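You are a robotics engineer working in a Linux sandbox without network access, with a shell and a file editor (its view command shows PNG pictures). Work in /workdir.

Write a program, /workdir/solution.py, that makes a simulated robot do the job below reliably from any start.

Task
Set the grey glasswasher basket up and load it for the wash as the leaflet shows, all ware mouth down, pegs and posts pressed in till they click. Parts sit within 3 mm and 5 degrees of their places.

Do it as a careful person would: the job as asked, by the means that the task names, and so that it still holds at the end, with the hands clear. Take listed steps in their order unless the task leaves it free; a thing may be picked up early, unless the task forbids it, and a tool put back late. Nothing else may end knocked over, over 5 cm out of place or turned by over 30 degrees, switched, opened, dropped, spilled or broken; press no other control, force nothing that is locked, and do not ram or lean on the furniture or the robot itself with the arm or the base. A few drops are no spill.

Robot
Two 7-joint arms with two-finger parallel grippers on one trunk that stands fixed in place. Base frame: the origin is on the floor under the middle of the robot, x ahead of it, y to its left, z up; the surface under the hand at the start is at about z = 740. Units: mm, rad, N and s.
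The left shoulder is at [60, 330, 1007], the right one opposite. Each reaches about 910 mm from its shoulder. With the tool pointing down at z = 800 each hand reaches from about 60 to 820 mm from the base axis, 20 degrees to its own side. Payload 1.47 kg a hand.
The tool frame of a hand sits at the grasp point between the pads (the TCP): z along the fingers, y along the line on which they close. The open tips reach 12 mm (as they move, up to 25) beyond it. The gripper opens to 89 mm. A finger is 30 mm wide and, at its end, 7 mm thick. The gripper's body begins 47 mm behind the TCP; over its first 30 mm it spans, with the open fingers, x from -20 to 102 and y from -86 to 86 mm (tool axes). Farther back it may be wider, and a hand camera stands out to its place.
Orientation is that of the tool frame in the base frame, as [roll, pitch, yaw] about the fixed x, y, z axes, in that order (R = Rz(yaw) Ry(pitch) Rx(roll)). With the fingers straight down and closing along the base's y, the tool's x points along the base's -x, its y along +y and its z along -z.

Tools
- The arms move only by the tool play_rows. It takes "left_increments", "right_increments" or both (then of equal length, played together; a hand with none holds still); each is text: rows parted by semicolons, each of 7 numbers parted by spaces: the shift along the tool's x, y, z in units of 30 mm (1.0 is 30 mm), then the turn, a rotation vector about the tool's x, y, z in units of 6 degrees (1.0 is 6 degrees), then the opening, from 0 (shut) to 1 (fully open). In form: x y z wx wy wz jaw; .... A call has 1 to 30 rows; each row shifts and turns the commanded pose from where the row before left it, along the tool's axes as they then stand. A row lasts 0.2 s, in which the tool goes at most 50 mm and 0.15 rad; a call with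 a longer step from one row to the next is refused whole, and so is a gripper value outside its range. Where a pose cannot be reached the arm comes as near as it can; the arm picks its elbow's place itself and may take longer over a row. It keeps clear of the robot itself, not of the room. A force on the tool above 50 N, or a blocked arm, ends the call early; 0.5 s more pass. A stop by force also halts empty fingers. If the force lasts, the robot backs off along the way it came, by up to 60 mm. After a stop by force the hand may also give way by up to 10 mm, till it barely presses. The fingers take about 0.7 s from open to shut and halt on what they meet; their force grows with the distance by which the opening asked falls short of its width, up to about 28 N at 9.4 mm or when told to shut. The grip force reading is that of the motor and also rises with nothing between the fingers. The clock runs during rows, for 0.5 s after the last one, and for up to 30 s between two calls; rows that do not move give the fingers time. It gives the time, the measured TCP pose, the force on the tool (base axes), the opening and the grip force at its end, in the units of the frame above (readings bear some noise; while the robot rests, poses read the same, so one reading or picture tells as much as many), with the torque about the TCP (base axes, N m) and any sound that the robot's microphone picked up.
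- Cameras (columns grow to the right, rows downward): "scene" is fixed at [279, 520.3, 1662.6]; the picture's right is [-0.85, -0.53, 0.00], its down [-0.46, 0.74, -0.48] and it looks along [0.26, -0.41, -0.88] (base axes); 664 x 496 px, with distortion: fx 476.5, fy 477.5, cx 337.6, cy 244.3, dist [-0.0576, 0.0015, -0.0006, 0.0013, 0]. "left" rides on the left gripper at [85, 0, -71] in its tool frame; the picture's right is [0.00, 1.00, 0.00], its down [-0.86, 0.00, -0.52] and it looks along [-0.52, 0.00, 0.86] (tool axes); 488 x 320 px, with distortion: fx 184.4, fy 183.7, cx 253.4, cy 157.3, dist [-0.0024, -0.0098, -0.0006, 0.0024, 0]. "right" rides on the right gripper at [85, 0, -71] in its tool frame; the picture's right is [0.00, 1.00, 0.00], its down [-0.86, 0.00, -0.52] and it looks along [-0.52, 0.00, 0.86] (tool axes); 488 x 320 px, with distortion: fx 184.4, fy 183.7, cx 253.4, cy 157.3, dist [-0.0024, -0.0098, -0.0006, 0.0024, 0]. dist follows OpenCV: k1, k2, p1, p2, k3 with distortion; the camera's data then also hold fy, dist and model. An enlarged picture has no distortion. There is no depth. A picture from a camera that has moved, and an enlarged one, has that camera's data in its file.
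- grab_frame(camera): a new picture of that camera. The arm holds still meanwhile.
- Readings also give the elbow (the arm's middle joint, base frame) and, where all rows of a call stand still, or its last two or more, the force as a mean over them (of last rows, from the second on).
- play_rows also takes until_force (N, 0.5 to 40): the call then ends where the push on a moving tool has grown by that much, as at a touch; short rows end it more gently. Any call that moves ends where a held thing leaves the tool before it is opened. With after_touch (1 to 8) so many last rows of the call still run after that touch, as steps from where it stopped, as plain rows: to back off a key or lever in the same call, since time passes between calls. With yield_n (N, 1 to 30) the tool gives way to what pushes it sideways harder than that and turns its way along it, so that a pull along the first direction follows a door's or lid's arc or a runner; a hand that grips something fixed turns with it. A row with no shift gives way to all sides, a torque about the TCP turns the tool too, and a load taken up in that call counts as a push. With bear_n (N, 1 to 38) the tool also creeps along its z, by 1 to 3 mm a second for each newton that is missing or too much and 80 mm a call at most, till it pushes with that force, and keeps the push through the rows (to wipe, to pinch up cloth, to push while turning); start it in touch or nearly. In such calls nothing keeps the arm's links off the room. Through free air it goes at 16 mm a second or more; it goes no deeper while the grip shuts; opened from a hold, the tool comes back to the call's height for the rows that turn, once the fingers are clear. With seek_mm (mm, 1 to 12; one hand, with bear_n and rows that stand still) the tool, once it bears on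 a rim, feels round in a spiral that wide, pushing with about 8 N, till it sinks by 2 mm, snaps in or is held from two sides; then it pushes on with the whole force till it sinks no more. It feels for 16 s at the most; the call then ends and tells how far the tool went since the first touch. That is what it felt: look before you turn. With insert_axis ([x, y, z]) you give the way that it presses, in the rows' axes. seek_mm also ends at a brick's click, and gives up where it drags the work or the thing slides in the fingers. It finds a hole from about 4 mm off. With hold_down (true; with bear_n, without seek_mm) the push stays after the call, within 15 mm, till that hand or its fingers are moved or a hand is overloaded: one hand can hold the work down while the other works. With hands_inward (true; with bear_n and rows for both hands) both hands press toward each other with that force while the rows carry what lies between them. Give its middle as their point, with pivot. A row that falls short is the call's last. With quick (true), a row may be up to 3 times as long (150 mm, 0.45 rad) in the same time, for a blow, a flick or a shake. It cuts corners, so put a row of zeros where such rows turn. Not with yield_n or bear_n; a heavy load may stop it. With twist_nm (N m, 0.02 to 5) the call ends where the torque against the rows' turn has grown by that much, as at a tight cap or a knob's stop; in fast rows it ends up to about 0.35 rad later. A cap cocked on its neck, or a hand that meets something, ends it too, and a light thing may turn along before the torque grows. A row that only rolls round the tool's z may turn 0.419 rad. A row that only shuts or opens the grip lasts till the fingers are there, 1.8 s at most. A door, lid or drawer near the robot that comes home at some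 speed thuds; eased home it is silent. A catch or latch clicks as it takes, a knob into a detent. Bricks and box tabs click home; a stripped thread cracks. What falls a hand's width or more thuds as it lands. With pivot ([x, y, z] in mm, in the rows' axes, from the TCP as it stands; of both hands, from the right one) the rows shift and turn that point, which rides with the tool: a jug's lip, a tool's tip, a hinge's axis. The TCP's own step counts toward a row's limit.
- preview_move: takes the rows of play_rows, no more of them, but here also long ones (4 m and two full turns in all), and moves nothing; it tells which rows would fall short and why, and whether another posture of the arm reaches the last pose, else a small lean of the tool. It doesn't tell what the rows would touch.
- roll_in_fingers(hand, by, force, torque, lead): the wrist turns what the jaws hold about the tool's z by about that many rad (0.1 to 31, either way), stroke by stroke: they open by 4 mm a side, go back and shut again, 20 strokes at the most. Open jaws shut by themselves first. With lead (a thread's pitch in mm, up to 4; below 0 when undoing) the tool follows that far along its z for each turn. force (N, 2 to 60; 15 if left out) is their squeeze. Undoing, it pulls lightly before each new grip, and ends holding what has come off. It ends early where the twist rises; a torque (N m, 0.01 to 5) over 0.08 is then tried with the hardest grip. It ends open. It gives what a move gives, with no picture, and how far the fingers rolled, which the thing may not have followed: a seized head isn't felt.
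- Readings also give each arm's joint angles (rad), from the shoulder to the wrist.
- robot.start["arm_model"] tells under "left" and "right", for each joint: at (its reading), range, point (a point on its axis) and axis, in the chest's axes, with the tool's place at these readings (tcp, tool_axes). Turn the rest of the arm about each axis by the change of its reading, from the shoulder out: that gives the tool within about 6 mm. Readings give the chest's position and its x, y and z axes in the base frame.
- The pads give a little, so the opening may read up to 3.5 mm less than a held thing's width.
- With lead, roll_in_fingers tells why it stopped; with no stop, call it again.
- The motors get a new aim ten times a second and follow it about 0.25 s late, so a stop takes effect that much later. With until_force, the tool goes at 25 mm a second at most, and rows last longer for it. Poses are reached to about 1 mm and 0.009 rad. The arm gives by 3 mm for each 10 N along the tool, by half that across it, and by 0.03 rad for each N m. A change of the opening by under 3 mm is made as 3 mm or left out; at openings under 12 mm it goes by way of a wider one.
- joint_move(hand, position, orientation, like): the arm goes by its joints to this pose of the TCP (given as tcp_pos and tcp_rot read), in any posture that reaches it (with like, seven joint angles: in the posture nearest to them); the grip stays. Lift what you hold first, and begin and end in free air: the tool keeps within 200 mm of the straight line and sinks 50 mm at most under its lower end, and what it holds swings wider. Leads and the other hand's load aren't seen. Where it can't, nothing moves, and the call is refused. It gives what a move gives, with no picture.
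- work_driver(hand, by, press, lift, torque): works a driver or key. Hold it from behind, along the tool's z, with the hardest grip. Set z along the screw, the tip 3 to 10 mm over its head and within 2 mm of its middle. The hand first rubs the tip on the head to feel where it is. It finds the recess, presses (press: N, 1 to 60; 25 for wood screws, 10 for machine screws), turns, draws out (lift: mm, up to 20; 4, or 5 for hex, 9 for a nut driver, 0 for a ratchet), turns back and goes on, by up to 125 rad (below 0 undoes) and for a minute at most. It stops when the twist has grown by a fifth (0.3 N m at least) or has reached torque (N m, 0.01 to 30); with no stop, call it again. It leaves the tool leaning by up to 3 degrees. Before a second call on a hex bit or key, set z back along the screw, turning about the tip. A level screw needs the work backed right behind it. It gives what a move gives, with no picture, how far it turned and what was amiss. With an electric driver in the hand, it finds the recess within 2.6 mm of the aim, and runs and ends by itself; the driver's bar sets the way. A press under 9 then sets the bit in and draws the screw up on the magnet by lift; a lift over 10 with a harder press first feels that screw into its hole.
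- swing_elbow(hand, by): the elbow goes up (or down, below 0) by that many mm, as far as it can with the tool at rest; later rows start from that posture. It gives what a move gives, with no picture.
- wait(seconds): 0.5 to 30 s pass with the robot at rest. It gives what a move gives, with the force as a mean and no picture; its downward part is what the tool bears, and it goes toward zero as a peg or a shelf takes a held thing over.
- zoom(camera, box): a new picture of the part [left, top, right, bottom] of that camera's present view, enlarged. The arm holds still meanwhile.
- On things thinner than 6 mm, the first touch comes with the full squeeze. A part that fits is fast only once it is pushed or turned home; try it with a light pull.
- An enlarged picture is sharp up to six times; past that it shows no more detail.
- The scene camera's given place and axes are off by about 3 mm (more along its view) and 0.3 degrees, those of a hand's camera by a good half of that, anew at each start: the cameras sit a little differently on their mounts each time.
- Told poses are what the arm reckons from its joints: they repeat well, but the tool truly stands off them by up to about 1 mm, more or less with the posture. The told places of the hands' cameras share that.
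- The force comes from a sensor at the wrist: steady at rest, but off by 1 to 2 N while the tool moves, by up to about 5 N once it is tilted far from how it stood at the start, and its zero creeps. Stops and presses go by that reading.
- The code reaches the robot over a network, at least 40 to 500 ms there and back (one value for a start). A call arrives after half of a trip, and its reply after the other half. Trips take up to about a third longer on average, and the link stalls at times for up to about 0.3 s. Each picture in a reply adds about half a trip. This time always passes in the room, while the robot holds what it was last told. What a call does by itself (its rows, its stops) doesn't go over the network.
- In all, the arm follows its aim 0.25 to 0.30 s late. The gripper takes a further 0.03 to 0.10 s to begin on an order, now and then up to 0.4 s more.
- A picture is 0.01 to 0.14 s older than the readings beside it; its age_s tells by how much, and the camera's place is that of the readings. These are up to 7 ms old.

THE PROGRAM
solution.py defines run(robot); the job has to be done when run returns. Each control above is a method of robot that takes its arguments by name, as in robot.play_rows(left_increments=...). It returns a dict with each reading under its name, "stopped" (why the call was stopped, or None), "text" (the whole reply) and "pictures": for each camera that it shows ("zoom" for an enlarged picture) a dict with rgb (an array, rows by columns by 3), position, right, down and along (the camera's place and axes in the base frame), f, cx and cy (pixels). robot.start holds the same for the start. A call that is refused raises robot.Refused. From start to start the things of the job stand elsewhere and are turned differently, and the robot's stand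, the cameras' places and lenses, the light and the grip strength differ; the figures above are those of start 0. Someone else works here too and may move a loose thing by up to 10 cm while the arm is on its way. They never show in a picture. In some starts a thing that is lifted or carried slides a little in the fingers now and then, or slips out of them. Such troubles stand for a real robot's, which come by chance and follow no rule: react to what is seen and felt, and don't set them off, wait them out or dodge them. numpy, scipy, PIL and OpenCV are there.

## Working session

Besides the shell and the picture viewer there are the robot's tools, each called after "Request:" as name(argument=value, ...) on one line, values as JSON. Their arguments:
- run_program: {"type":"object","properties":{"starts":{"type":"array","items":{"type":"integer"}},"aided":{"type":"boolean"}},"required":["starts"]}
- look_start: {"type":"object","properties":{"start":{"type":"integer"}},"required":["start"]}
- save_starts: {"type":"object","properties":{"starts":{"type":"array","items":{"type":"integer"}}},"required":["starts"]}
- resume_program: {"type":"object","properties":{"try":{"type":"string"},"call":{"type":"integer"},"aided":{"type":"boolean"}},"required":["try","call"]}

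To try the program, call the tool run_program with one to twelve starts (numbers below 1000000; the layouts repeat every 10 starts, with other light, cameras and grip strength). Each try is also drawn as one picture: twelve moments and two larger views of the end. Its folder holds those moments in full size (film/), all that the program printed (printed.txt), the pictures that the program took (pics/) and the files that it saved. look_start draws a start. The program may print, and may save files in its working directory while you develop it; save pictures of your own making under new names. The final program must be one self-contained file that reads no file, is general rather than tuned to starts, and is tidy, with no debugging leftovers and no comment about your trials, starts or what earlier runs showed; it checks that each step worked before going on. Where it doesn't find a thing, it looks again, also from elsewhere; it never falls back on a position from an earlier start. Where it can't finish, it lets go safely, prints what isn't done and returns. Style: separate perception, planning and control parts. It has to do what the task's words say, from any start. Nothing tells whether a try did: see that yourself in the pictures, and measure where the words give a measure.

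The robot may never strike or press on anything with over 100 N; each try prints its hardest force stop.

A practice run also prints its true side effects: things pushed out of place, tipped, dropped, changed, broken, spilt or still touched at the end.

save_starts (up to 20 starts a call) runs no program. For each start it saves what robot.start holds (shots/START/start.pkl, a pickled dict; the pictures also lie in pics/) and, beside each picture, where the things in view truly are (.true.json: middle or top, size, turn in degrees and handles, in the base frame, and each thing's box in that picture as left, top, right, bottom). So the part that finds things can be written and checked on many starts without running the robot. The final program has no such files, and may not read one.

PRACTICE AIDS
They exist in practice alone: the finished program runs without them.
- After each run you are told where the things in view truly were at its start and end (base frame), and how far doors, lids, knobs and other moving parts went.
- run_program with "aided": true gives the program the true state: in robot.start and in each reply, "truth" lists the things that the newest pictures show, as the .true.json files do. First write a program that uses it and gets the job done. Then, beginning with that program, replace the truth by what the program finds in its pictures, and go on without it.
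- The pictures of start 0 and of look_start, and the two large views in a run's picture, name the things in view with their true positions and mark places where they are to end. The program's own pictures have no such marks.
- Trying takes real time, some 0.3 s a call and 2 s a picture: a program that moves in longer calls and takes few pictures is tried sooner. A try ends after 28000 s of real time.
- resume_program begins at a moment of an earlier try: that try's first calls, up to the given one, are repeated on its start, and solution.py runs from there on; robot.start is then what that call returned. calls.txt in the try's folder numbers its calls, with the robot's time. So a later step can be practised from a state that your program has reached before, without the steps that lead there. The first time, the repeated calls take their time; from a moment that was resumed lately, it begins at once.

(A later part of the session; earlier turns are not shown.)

View /workdir/tmp/a.png

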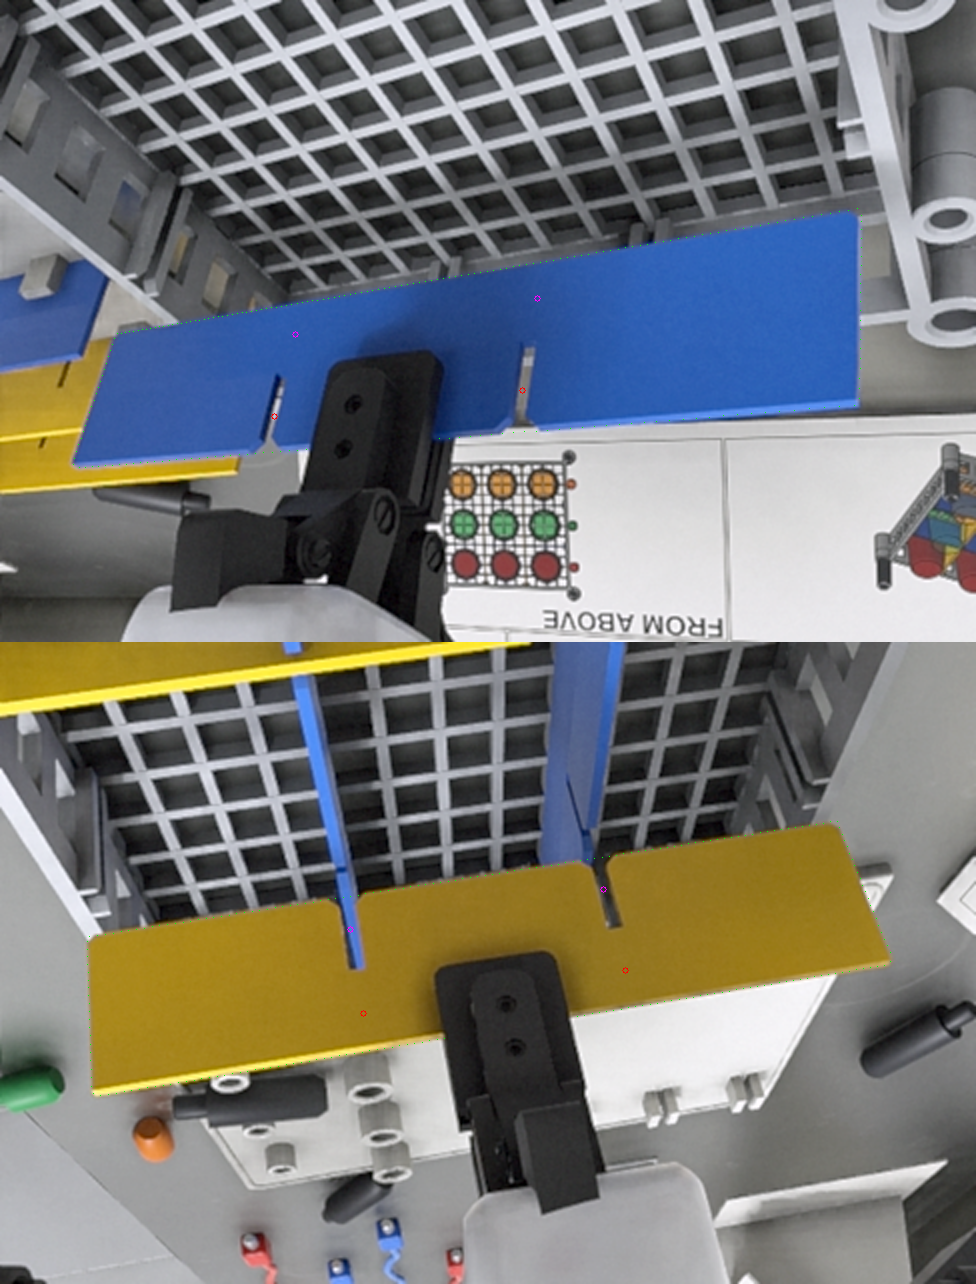

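```bash
cd /workdir && ls && wc -l src/*.py && cat dev/build.sh && cat dev/dbg.py
```

```text
dev
pics
runs
shots
solution.py
src
src_016
src_019
start0
tmp
   195 src/10_geometry.py
   211 src/20_things.py
   574 src/30_perception.py
   130 src/40_kinematics.py
   597 src/50_planning.py
   243 src/60_control.py
   492 src/65_skills.py
   148 src/70_job.py
  2590 total
#!/bin/bash
cd /workdir; cat src/*.py "$@" > solution.py; python -m pyflakes solution.py 2>/dev/null; python -c "import solution"

# ---- debug wrappers (development only) ----
import time as _t, pickle as _pk, os as _os, traceback as _tb
np.set_printoptions(precision=2,suppress=True,linewidth=200)
_S={'t':0,'n':0,'pic':0,'depth':0,'calls':0}
_print=print
def _log(*a):
    with open('log.txt','a') as f: _print('[%5.0f #%d]'%(_S['t'],_S['calls']),' '*_S['depth'],*a,file=f)
def print(*a):
    with open('log.txt','a') as f: _print(*a,file=f)
    _S['said']=_S.get('said',0)+1
    if _S['said']<6 or str(a[0]).startswith(('not done','real','Traceback')): _print(*a)
def _d(t):
    if t is None: return 'None'
    if isinstance(t,Thing): return '<%s %s ax%s yaw%.1f s%.2f>'%(t.kind.name,t.pose[:3,3].round(1),t.axis.round(3),np.degrees(yaw_of(t.pose)),t.score)
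    if isinstance(t,Grasp): return '<G p%s z%s w%.1f/%.1f c%.2f%s>'%(t.tool[:3,3].round(1),t.tool[:3,2].round(2),t.width,t.opening,t.cost,' ROUGH'*t.rough)
    if isinstance(t,np.ndarray) and t.shape==(4,4): return '<T %s z%s x%s>'%(t[:3,3].round(1),t[:3,2].round(2),t[:3,0].round(2))
    if isinstance(t,View): return 'v%d'%t.n
    if isinstance(t,(list,tuple)): return '['+' '.join(_d(x) for x in t[:12])+']'
    if isinstance(t,Arm): return t.side
    if isinstance(t,Place): return t.name
    if isinstance(t,Kind): return t.name
    if isinstance(t,(float,np.floating)): return '%.2f'%t
    if isinstance(t,(bool,int,np.bool_)): return str(t)
    if isinstance(t,np.ndarray) and t.size<8: return str(t)
    return '.'
_call=Rig.call
def _c(self,control,**k):
    r=_call(self,control,**k); _S['calls']+=1; _S['t']=self.readings['time']
    if _S.get('trace'): a=_S['trace']; _log('   . F',a.reading('force'),'z %.1f'%a.pose[2,3],'xy',a.pose[:2,3].round(1),'lead',(a.aim-a.pose)[:3,3].round(1))
    odd=[l for l in r['text'].split('\n') if not l.startswith(('left_','right_','time','chest')) and 'joints allow' not in l and l.strip() and 'stops so far' not in l and 'every row is in reach' not in l]
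    if odd and control not in('zoom','grab_frame'): _log('  ~',control,' | '.join(odd)[:230])
    return r
Rig.call=_c
_look=Arm.look
def _l(self,*a,**k):
    v=_look(self,*a,**k); _S['pic']+=1; v.n=_S['pic']; _os.makedirs('v',exist_ok=True)
    d=dict(v.__dict__); d['rgb']=np.clip(v.rgb,0,255).astype(np.uint8); d['blockers']=[(s.pose,s.half,s.round) for s in v.blockers]; d['tool']=self.pose; d['opening']=self.opening
    _pk.dump(d,open('v/%d.pkl'%v.n,'wb')); return v
Arm.look=_l
def _plain(x):
    if isinstance(x,Thing): return ('T',x.kind.name,x.pose,x.score)
    if isinstance(x,View): return ('V',x.n,x.eye)
    if isinstance(x,Solid): return ('S',x.pose,x.half,x.round)
    if isinstance(x,Kind): return ('K',x.name)
    if isinstance(x,Grasp): return ('G',x.tool,x.width,x.cost,x.play,x.rough)
    if isinstance(x,Chain): return ('C','left' if x.shoulder[1]>0 else 'right')
    if isinstance(x,Place): return ('P',x.name)
    if isinstance(x,Scene): return ('Sc',_plain(x.basket),_plain(x.holder),_plain(x.fixtures),_plain(x.loose),[_plain(p.thing) for p in x.places],[p.clicked for p in x.places],_plain(x.vacated),list(x.misses),list(x.failed_tools))
    if isinstance(x,(list,tuple)): return [_plain(y) for y in x]
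    if isinstance(x,(np.ndarray,float,int,np.floating,bool,np.bool_)) or x is None: return x
    return None
_REC=[]
def _wrap(owner,name,pre=False,post=True,inner=False,extra=None):
    f=owner[name] if isinstance(owner,dict) else getattr(owner,name)
    def g(*a,**k):
        if inner and _S.get('in'): return f(*a,**k)
        args=a if isinstance(owner,dict) or owner is Arm else a[1:]
        if pre: _log('>',name,*[_d(x) for x in args]); _S['depth']+=1
        t0=_t.time(); pa=_plain(a) if inner else None
        if inner: _S['in']=True
        try: r=f(*a,**k)
        finally:
            if pre: _S['depth']-=1
            if inner: _S['in']=False
        tag=''
        if inner: _REC.append((name,pa if name not in('register','support','measure_mount') else None,{q:_plain(w) for q,w in k.items()},_plain(r))); tag='r%d'%(len(_REC)-1)
        if post: _log(name,tag,*([] if pre else [x for x in map(_d,args) if x!='.' and '. .' not in x and not x.startswith('<') and len(x)<40 and not x[1:2].isdigit()]),'->',_d(r),extra(*a) if extra else '','(%.0fs)'%(_t.time()-t0) if _t.time()-t0>1.5 else '')
        return r
    if isinstance(owner,dict): owner[name]=g
    else: setattr(owner,name,g)
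for _n in 'laid_flat steady_fit refit_spigot fit find_round find_dividers find_in_hand measure_mount register holder_under support plan_pick plan_place plan_handover plan_lay_down'.split(): _wrap(globals(),_n,inner=True)
for _n in 'find_leaflet find_canisters'.split(): _wrap(globals(),_n,inner=True)
for _n in 'survey inspect look_round find_basket check_basket'.split(): _wrap(Scout,_n,pre=True,post=False)
for _n in 'pick mend hand_over lay_down seat press_home'.split(): _wrap(Handler,_n,pre=True,post=False)
_wrap(Handler,'take',extra=lambda s,arm,*a:'w=%.1f F=%s'%(arm.opening,arm.reading('force')))
_wrap(Handler,'measure',extra=lambda s,place,*a:'ERR %s %.1fmm %.1fdeg s%.2f clicks %d'%((place.thing.pose-place.pose)[:3,3],place.error[0],place.error[1]/DEG,place.thing.score,s.rig.clicks))
_press=Arm.press
def _p(self,*a):
    _S['trace']=self; r=_press(self,*a); _S['trace']=None; return r
Arm.press=_p
_wrap(Arm,'press')
_wrap(Arm,'feel',extra=lambda arm,way,force,*a:'of %.1f f%s F=%s q=%s'%(np.linalg.norm(way),force,arm.reading('force'),arm.reading('joint angles')))
_wrap(Arm,'change_posture')
_route=Scout.route
def _r(self,arm,goal):
    t0=_t.time(); r=_route(self,arm,goal)
    if r is None or _t.time()-t0>3:
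        _REC.append(('route',[_plain(self.scene),arm.side,goal,[(a.aim,a.pose,a.joints,a.opening,_plain(a.held)) for a in self.rig.arms]],{},None))
        _log('route r%d'%(len(_REC)-1),arm.side,_d(arm.aim),_d(goal),'NONE' if r is None else len(r),'(%.0fs)'%(_t.time()-t0))
    return r
Scout.route=_r
_wrap(Job,'review',pre=True,post=False)
_KINDS={k.name:k for k in [BASKET,HOLDER,LONG_DIVIDER,CROSS_DIVIDER,POST]+PEGS+WARE}
def _un(x):
    if isinstance(x,list): return [_un(y) for y in x]
    if isinstance(x,tuple):
        if x[0]=='T': return Thing(_KINDS[x[1]],x[2],x[3])
        if x[0]=='S': return Solid(*x[1:])
    return x
_STATES={}
_adv=Job.advance
def _a(self,place):
    _STATES[_S['calls']]=(_plain(self.scene),[(a.aim,a.jaw,_plain(a.held),a.gains,list(a.mount_errors)) for a in self.rig.arms],dict((k,v) for k,v in self.rig.readings.items() if k not in('pictures','truth')))
    _pk.dump(_STATES,open('states.pkl','wb')); _pk.dump((_REC,{}),open('rec.pkl','wb'))
    if _S['t']>3600: raise SystemError('too long')
    return _adv(self,place)
Job.advance=_a
def _resume(robot,run_name,call):
    root='/workdir/runs/%s/'%run_name; now=robot.start
    robot.start=_pk.load(open(root+'start.pkl','rb')); _pk.dump(robot.start,open('start.pkl','wb'))
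    job=Job(robot); sc,arms,readings=_pk.load(open(root+'states.pkl','rb'))[call]
    job.rig.readings.update(readings); job.rig.readings.update(now); _S['calls']=call
    s=job.scene; s.basket,s.holder,s.fixtures,s.loose=map(_un,sc[1:5])
    for p,t in zip(s.places,sc[5]): p.thing=_un(t)
    for p,c in zip(s.places,sc[6] if len(sc)>6 else [bool(p.thing and p.kind.stem) for p in s.places]): p.clicked=c
    if len(sc)>6: s.vacated,s.misses,s.failed_tools=_un(sc[7]),sc[8],sc[9]
    for a,(aim,jaw,held,gains,me) in zip(job.rig.arms,arms): a.aim,a.jaw,a.held,a.gains,a.mount_errors=aim,jaw,_un(held),gains,me
    job.rig.call('wait',seconds=0.5); globals().get('AFTER',lambda j:(j.work() and (j.review(),j.work()),j.finish()))(job)
_run=run
def run(robot):
    t0=_t.time()
    _pk.dump(robot.start,open('start.pkl','wb'))
    try: _resume(robot,*RESUME) if 'RESUME' in globals() else _run(robot)
    except Exception: print(_tb.format_exc())
    _pk.dump((_REC,{k:v for k,v in robot.start.items() if k!='pictures'}),open('rec.pkl','wb')); print('real %.0f s, sim %.0f s, %d lines'%(_t.time()-t0,_S['t'],_S.get('said',0)))
```

```bash
cd /workdir && cat src/00* src/10_geometry.py src/20_things.py 2>/dev/null
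```

```text
"""Set the glasswasher basket up and load it as its leaflet shows.

The file has five parts: geometry, the things of the job, perception, planning
and control, followed by the job itself. Units are mm, N and rad; a pose is a
4 x 4 matrix in the robot's base frame unless its name says otherwise.
"""
import copy
import itertools
from contextlib import contextmanager
from dataclasses import dataclass, field, replace
from functools import cached_property, lru_cache

import cv2
import numpy as np
from scipy import ndimage
from scipy.spatial.transform import Rotation

# =============================================================================
# Geometry
# =============================================================================

X, Y, Z = np.eye(3)
DEG = np.pi / 180


def unit(vector):
    vector = np.asarray(vector, float)
    return vector / np.maximum(np.linalg.norm(vector, axis=-1, keepdims=True), 1e-12)


def turn(rotvec):
    """Rotation matrix of a rotation vector."""
    return cv2.Rodrigues(np.asarray(rotvec, float))[0]


def rotvec_of(matrix):
    return Rotation.from_matrix(matrix).as_rotvec()


def angle_between(a, b):
    return float(np.arccos(np.clip(unit(a) @ unit(b), -1, 1)))


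def make_pose(origin=(0, 0, 0), axes=np.eye(3)):
    pose = np.eye(4)
    pose[:3, :3], pose[:3, 3] = axes, origin
    return pose


def axes_along(z_axis, x_hint=X):
    """Right-handed axes with the given z, and x as near to the hint as may be."""
    z = unit(z_axis)
    x = x_hint - z * (z @ x_hint)
    if np.linalg.norm(x) < 1e-3:
        x = np.cross(z, np.roll(x_hint, 1))
    x = unit(x)
    return np.column_stack([x, np.cross(z, x), z])


def pointing_down(yaw, tilt=0.0):
    """Tool axes with the camera towards `yaw`; a positive tilt lifts the camera."""
    return turn(Z * yaw) @ turn(X * np.pi) @ turn(Y * tilt)


def shifted(pose, offset):
    return make_pose(pose[:3, 3] + offset, pose[:3, :3])


def inverse(pose):
    return make_pose(-pose[:3, :3].T @ pose[:3, 3], pose[:3, :3].T)


def carry(pose, points):
    return np.asarray(points, float) @ pose[:3, :3].T + pose[:3, 3]


def yaw_of(pose):
    return float(np.arctan2(pose[1, 0], pose[0, 0]))


def pose_gap(a, b):
    """Distance and angle between two poses."""
    return (float(np.linalg.norm(a[:3, 3] - b[:3, 3])),
            float(np.linalg.norm(rotvec_of(a[:3, :3].T @ b[:3, :3]))))


def circle(radius, count, z=0.0):
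    angles = np.arange(count) * 2 * np.pi / count
    return np.column_stack([radius * np.cos(angles), radius * np.sin(angles), np.full(count, z)])


def lattice(*axes):
    """All combinations of the given coordinates, one to a row."""
    return np.stack(np.meshgrid(*axes, indexing="ij"), -1).reshape(-1, len(axes)).astype(float)


@dataclass
class Solid:
    """A box, or a cylinder about its own z, given by its middle and half sizes."""
    pose: np.ndarray
    half: np.ndarray
    round: bool = False

    @staticmethod
    def box(xs, ys, zs):
        limits = np.array([xs, ys, zs], float)
        return Solid(make_pose(limits.mean(1)), np.ptp(limits, axis=1) / 2)

    @staticmethod
    def rod(x, y, zs, radius):
        half = np.array([radius, radius, abs(zs[1] - zs[0]) / 2])
        return Solid(make_pose((x, y, np.mean(zs))), half, True)

    @staticmethod
    def link(start, end, radius):
        """A rod from one point to another that overlaps its neighbours at both ends."""
        overlap = 0.75 * radius
        rod = Solid.rod(0, 0, (-overlap, np.linalg.norm(end - start) + overlap), radius)
        return rod.at(make_pose(start, axes_along(end - start)))

    @cached_property
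    def extent(self):
        return float(np.linalg.norm(self.half))

    @property
    def top(self):
        return self.corners()[:, 2].max()

    def at(self, pose):
        return Solid(pose @ self.pose, self.half, self.round)

    def grown(self, margin):
        return Solid(self.pose, self.half + margin, self.round)

    def local(self, points):
        """The points in the solid's own frame, one to a column."""
        return self.pose[:3, :3].T @ (np.reshape(points, (-1, 3)) - self.pose[:3, 3]).T

    def corners(self):
        return carry(self.pose, lattice(*[(-h, h) for h in self.half]))

    def skin(self, spacing):
        """Points spread over the faces of the bounding box."""
        points = lattice(*[np.linspace(-h, h, int(np.ceil(2 * h / spacing)) + 1) for h in self.half])
        return carry(self.pose, points[(np.abs(points) > self.half - 1e-6).any(1)])

    def distance(self, points):
        """Signed distance of points from the surface."""
        local = np.abs(self.local(points))
        if self.round:
            local = np.stack([np.sqrt(local[0] ** 2 + local[1] ** 2), local[2]])
        over = local - self.half[-len(local):, None]
        signed = np.sqrt((np.maximum(over, 0) ** 2).sum(0)) + np.minimum(over.max(0), 0)
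        return signed.reshape(np.shape(points)[:-1])

    def hides(self, eye, points, margin=0.0):
        """Whether the lines from the eye to the points pass through the solid."""
        start = self.local(eye)
        way = self.local(points) - start + 1e-9
        half = self.half[:, None] + margin
        a, b = (-half - start) / way, (half - start) / way
        enter, leave = np.maximum(np.minimum(a, b).max(0), 0), np.minimum(np.maximum(a, b).min(0), 0.995)
        if self.round:
            square = (way[:2] ** 2).sum(0)
            nearest = -(way[:2] * start[:2]).sum(0) / square
            root = np.sqrt(np.maximum(nearest ** 2 - ((start[:2] ** 2).sum() - half[0] ** 2) / square, 0))
            enter, leave = np.maximum(enter, nearest - root), np.minimum(leave, nearest + root)
        return (enter < leave).reshape(np.shape(points)[:-1])


def bounding_ball(points):
    columns = np.ascontiguousarray(np.reshape(points, (-1, 3)).T)
    middle = (columns.min(1) + columns.max(1)) / 2
    return middle, np.sqrt(((columns - middle[:, None]) ** 2).sum(0).max())


def near_line(solids, start, end, distance):
    """The solids that may come within the distance of a straight line."""
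    if not solids:
        return []
    offsets = np.array([solid.pose[:3, 3] for solid in solids]) - start
    way = end - start
    shares = np.clip(offsets @ way / (way @ way + 1e-9), 0, 1)
    gaps = np.linalg.norm(offsets - shares[:, None] * way, axis=1)
    return [solid for solid, gap in zip(solids, gaps) if gap < solid.extent + distance]


def clearance(points, solids):
    """Distance of each point from the nearest of the solids."""
    result = np.full(points.shape[:-1], 1e3)
    for solid in solids:
        result = np.minimum(result, solid.distance(points))
    return result


# =============================================================================
# The things of the job and the gripper
# =============================================================================

@dataclass(eq=False)
class Kind:
    """The shape of a thing in its own frame, whose z points up once it is in place."""
    name: str
    colour: str
    solids: list
    pieces: list = field(default_factory=list)  # convex corner sets that make the silhouette
    marks: tuple = None                         # points on flat edges, and their outward directions
    profile: np.ndarray = None                  # z and radius of a round body, from the foot up
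    stem: tuple = None                          # length and radius of the spigot under it

    @property
    def radius(self):
        return self.profile[:, 1].max()

    @property
    def height(self):
        return self.profile[-1, 0]

    def radius_at(self, z):
        return np.interp(z, *self.profile.T)


@dataclass(eq=False)
class Thing:
    kind: Kind
    pose: np.ndarray
    score: float = 0.0

    @property
    def axis(self):
        return self.pose[:3, 2]

    @property
    def middle(self):
        return carry(self.pose, self.kind.solids[0].pose[:3, 3])

    @property
    def solids(self):
        return [solid.at(self.pose) for solid in self.kind.solids]

    @property
    def corners(self):
        return np.vstack([solid.corners() for solid in self.solids])

    def skin(self, spacing):
        return np.vstack([solid.skin(spacing) for solid in self.solids])

    def at(self, frame):
        return Thing(self.kind, frame @ self.pose, self.score)


def solids_of(things):
    return [solid for thing in things for solid in thing.solids]


def revolved(profile):
    return np.vstack([circle(radius, 40, z) for z, radius in profile])


def spigot_part(name, colour, profile, length, radius):
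    """A peg or post; its origin is the middle of the shoulder."""
    stem = [(-length, radius - 1.5), (1.5 - length, radius), (0, radius)]
    solids = [Solid.rod(0, 0, (0, profile[-1][0]), profile[0][1]), Solid.rod(0, 0, (-length, 0), radius)]
    return Kind(name, colour, solids, [revolved(profile), revolved(stem)],
                profile=np.array(profile, float), stem=(length, radius))


def ware(name, colour, height):
    """A tumbler, mouth down; its origin is the middle of the mouth."""
    profile = [(0, 29), (height - 5, 23.4), (height, 21.6)]
    levels = np.linspace(0, height, 4)
    solids = [Solid.rod(0, 0, levels[[k, k + 1]], np.interp(levels[k], *np.transpose(profile))) for k in (1, 0, 2)]
    return Kind(name, colour, solids, [revolved(profile)], profile=np.array(profile, float))


def divider(name, colour, length):
    """A divider along its x; its origin is the middle of the upper edge."""
    plate = Solid.box((-length / 2, length / 2), (-1.5, 1.5), (-DIVIDER_HEIGHT, 0))
    return Kind(name, colour, [plate], [plate.corners()])


def ring_marks(x, y, z, radius, outward=1):
    directions = circle(1, 32)
    return directions * radius + (x, y, z), directions * outward


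def line_marks(start, end, outward, spacing=4.0):
    count = int(np.linalg.norm(np.subtract(end, start)) / spacing)
    return np.linspace(start, end, count), np.tile(np.array(outward, float), (count, 1))


def joined(marks):
    return tuple(np.vstack(column) for column in zip(*marks))


TABLE_GUESS = 740.0
SAFE_HEIGHT = 135.0     # over the table: clear of all that stands on it but the leaflet
CARRYING_HEIGHT = 104.0
TRAY_HEIGHT = 4.0
DIVIDER_HEIGHT = 46.0
BASKET_HEIGHT = 50.0
BASKET_DEPTH = 42.0
POST_SOCKETS = [(115.0, 121.0), (115.0, -121.0), (-115.0, 121.0), (-115.0, -121.0)]
PEG_SOCKETS = [(70.0, 123.6), (0.0, 123.6), (-70.0, 123.6)]


def basket_kind():
    """The basket; its origin is the middle of the rim, the peg sockets lie towards +y."""
    depth = (-BASKET_HEIGHT, 0)
    solids = [Solid.box((-110, 110), (-116, 116), (-BASKET_HEIGHT, -BASKET_DEPTH))]
    marks = []
    for side in (-1, 1):
        solids += [Solid.box((side * 105, side * 110), (-116, 116), depth),
                   Solid.box((-110, 110), (side * 111, side * 116), depth)]
        for offset, outward in ((0, -side), (5.1, side)):
            x, y = side * (105 + offset), side * (111 + offset)
            marks += [line_marks((x, -102, 0), (x, 102, 0), outward * X),
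                      line_marks((-96, y, 0), (96, y, 0), outward * Y)]
    for sockets, outer, bore, chamfer in ((POST_SOCKETS, 11.9, 6.2, 2.0), (PEG_SOCKETS, 8.3, 4.2, 1.5)):
        for x, y in sockets:
            solids.append(Solid.rod(x, y, depth, outer))
            marks += [ring_marks(x, y, 0, outer), ring_marks(x, y, -chamfer, bore, -1)]
    return Kind("basket", "light", solids, marks=joined(marks))


FLOOR_GIVE = 1.5        # fingertips may come this much nearer to a floor than to anything else
HOLDER_HEIGHT = 8.0
HOLDER_POST_CUPS = [(-57.3, y) for y in (-87.0, -29.0, 29.0, 87.0)]
HOLDER_PEG_CUPS = [(-115.5, y) for y in (-58.0, 0.0, 58.0)]


def holder_kind():
    """The board the parts come on; its origin lies on the plate under the nearest divider."""
    solids = [Solid.box((-145, 175), (-119, 119), (-HOLDER_HEIGHT, -FLOOR_GIVE))]
    solids += [Solid.box((x - 6, x + 6), (y - 8, y + 8), (0, 13)) for x in (0, 50, 100, 150) for y in (-79, 79)]
    marks = []
    for cups, outer, bore, top in ((HOLDER_POST_CUPS, 10.8, 6.8, 15.5), (HOLDER_PEG_CUPS, 7.9, 4.8, 12.5)):
        for x, y in cups:
            solids.append(Solid.rod(x, y, (0, top), outer))
            marks += [ring_marks(x, y, top, outer), ring_marks(x, y, top - 1, bore, -1)]
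    return Kind("holder", "light", solids, marks=joined(marks))


BASKET = basket_kind()
HOLDER = holder_kind()
LONG_DIVIDER = divider("long divider", "blue", 221)
CROSS_DIVIDER = divider("cross divider", "yellow", 209)
DIVIDERS = [LONG_DIVIDER, CROSS_DIVIDER]
PEGS = [spigot_part(f"{colour} peg", colour, [(0, 9), (17.5, 9), (22, 5.5)], 12, 3.85)
        for colour in ("red", "green", "orange")]
POST = spigot_part("post", "dark", [(0, 11), (51, 11), (56, 7.7)], 14, 5.85)
WARE = [ware("red beaker", "red", 76), ware("green glass", "green", 80), ware("amber glass", "orange", 74)]

LEAFLET_LEAN = 18 * DEG
CANISTER_HEIGHT = 108.0

PAD_HALF_WIDTH = 16.0
FULL_OPENING = 88.9
APPROACH = 55.0
REST = np.array([520.0, 470.0, 980.0])      # where the left hand waits; the right one waits opposite
CAMERA_PLACE = np.array([85.0, 0.0, -71.0])
CAMERA_AXIS = np.array([-0.518, 0.0, 0.855])


def tip_reach(opening):
    """How far the fingertips stand beyond the TCP; they swing on links 55 mm long."""
    return np.sqrt(55.0 ** 2 - (opening / 2 - 9) ** 2) - 29.9


def finger_solids(opening):
    """Pad, rib and knuckle of both fingers, in the tool frame."""
    tip, face = tip_reach(opening), opening / 2
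    sizes = ((PAD_HALF_WIDTH, 6.5, 42, 0), (8.5, 13, 42, 6), (14.5, 17, 54, 40))
    return [Solid.box((-half, half), (side * face, side * (face + thick)), (tip - back, tip - front))
            for half, thick, back, front in sizes for side in (-1, 1)]


def body_solids(opening):
    """Finger links, housing, camera and wrist, in the tool frame."""
    tip, face = tip_reach(opening), opening / 2
    links = [Solid.box((-14.5, 14.5), (side * (face + 8), side * (face + reach)), (tip - back, tip - front))
             for reach, back, front in ((30, 66, 48), (42, 100, 58)) for side in (-1, 1)]
    return links + [Solid.box((-32, 32), (-54, 54), (-150, -47)), Solid.box((-58, -30), (-22, 22), (-122, -82)),
                    Solid.box((30, 88), (-8, 8), (-130, -102)), Solid.box((-45, 45), (-45, 45), (-290, -150))]


CAMERA_SOLID = Solid.box((72, 109), (-16, 16), (-102, -65))


def hand_solids(tool, opening):
    """The whole hand at a tool pose; its camera comes last."""
    return [solid.at(tool) for solid in finger_solids(opening) + body_solids(opening) + [CAMERA_SOLID]]


def open_fingers_kind():
    """The outline of the open fingers as their own camera sees it, laid into the planes of the pads."""
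    edges = (((-10, 10.35), (12, 10.35), (0, 1)), ((-14.5, 6), (-14.5, -20), (-1, 0)),
             ((25.15, -4), (25.15, -15), (1, 0)), ((19.2, 5.4), (23.5, 0.4), (0.76, 0.65)))
    marks = [line_marks((*start, side * FULL_OPENING / 2), (*end, side * FULL_OPENING / 2), (*outward, 0), 0.7)
             for start, end, outward in edges for side in (-1, 1)]
    return Kind("fingers", "dark", [Solid.box((-1, 1), (-1, 1), (-1, 1))], marks=joined(marks))


OPEN_FINGERS = Thing(open_fingers_kind(), make_pose(axes=turn(X * np.pi / 2)))
```

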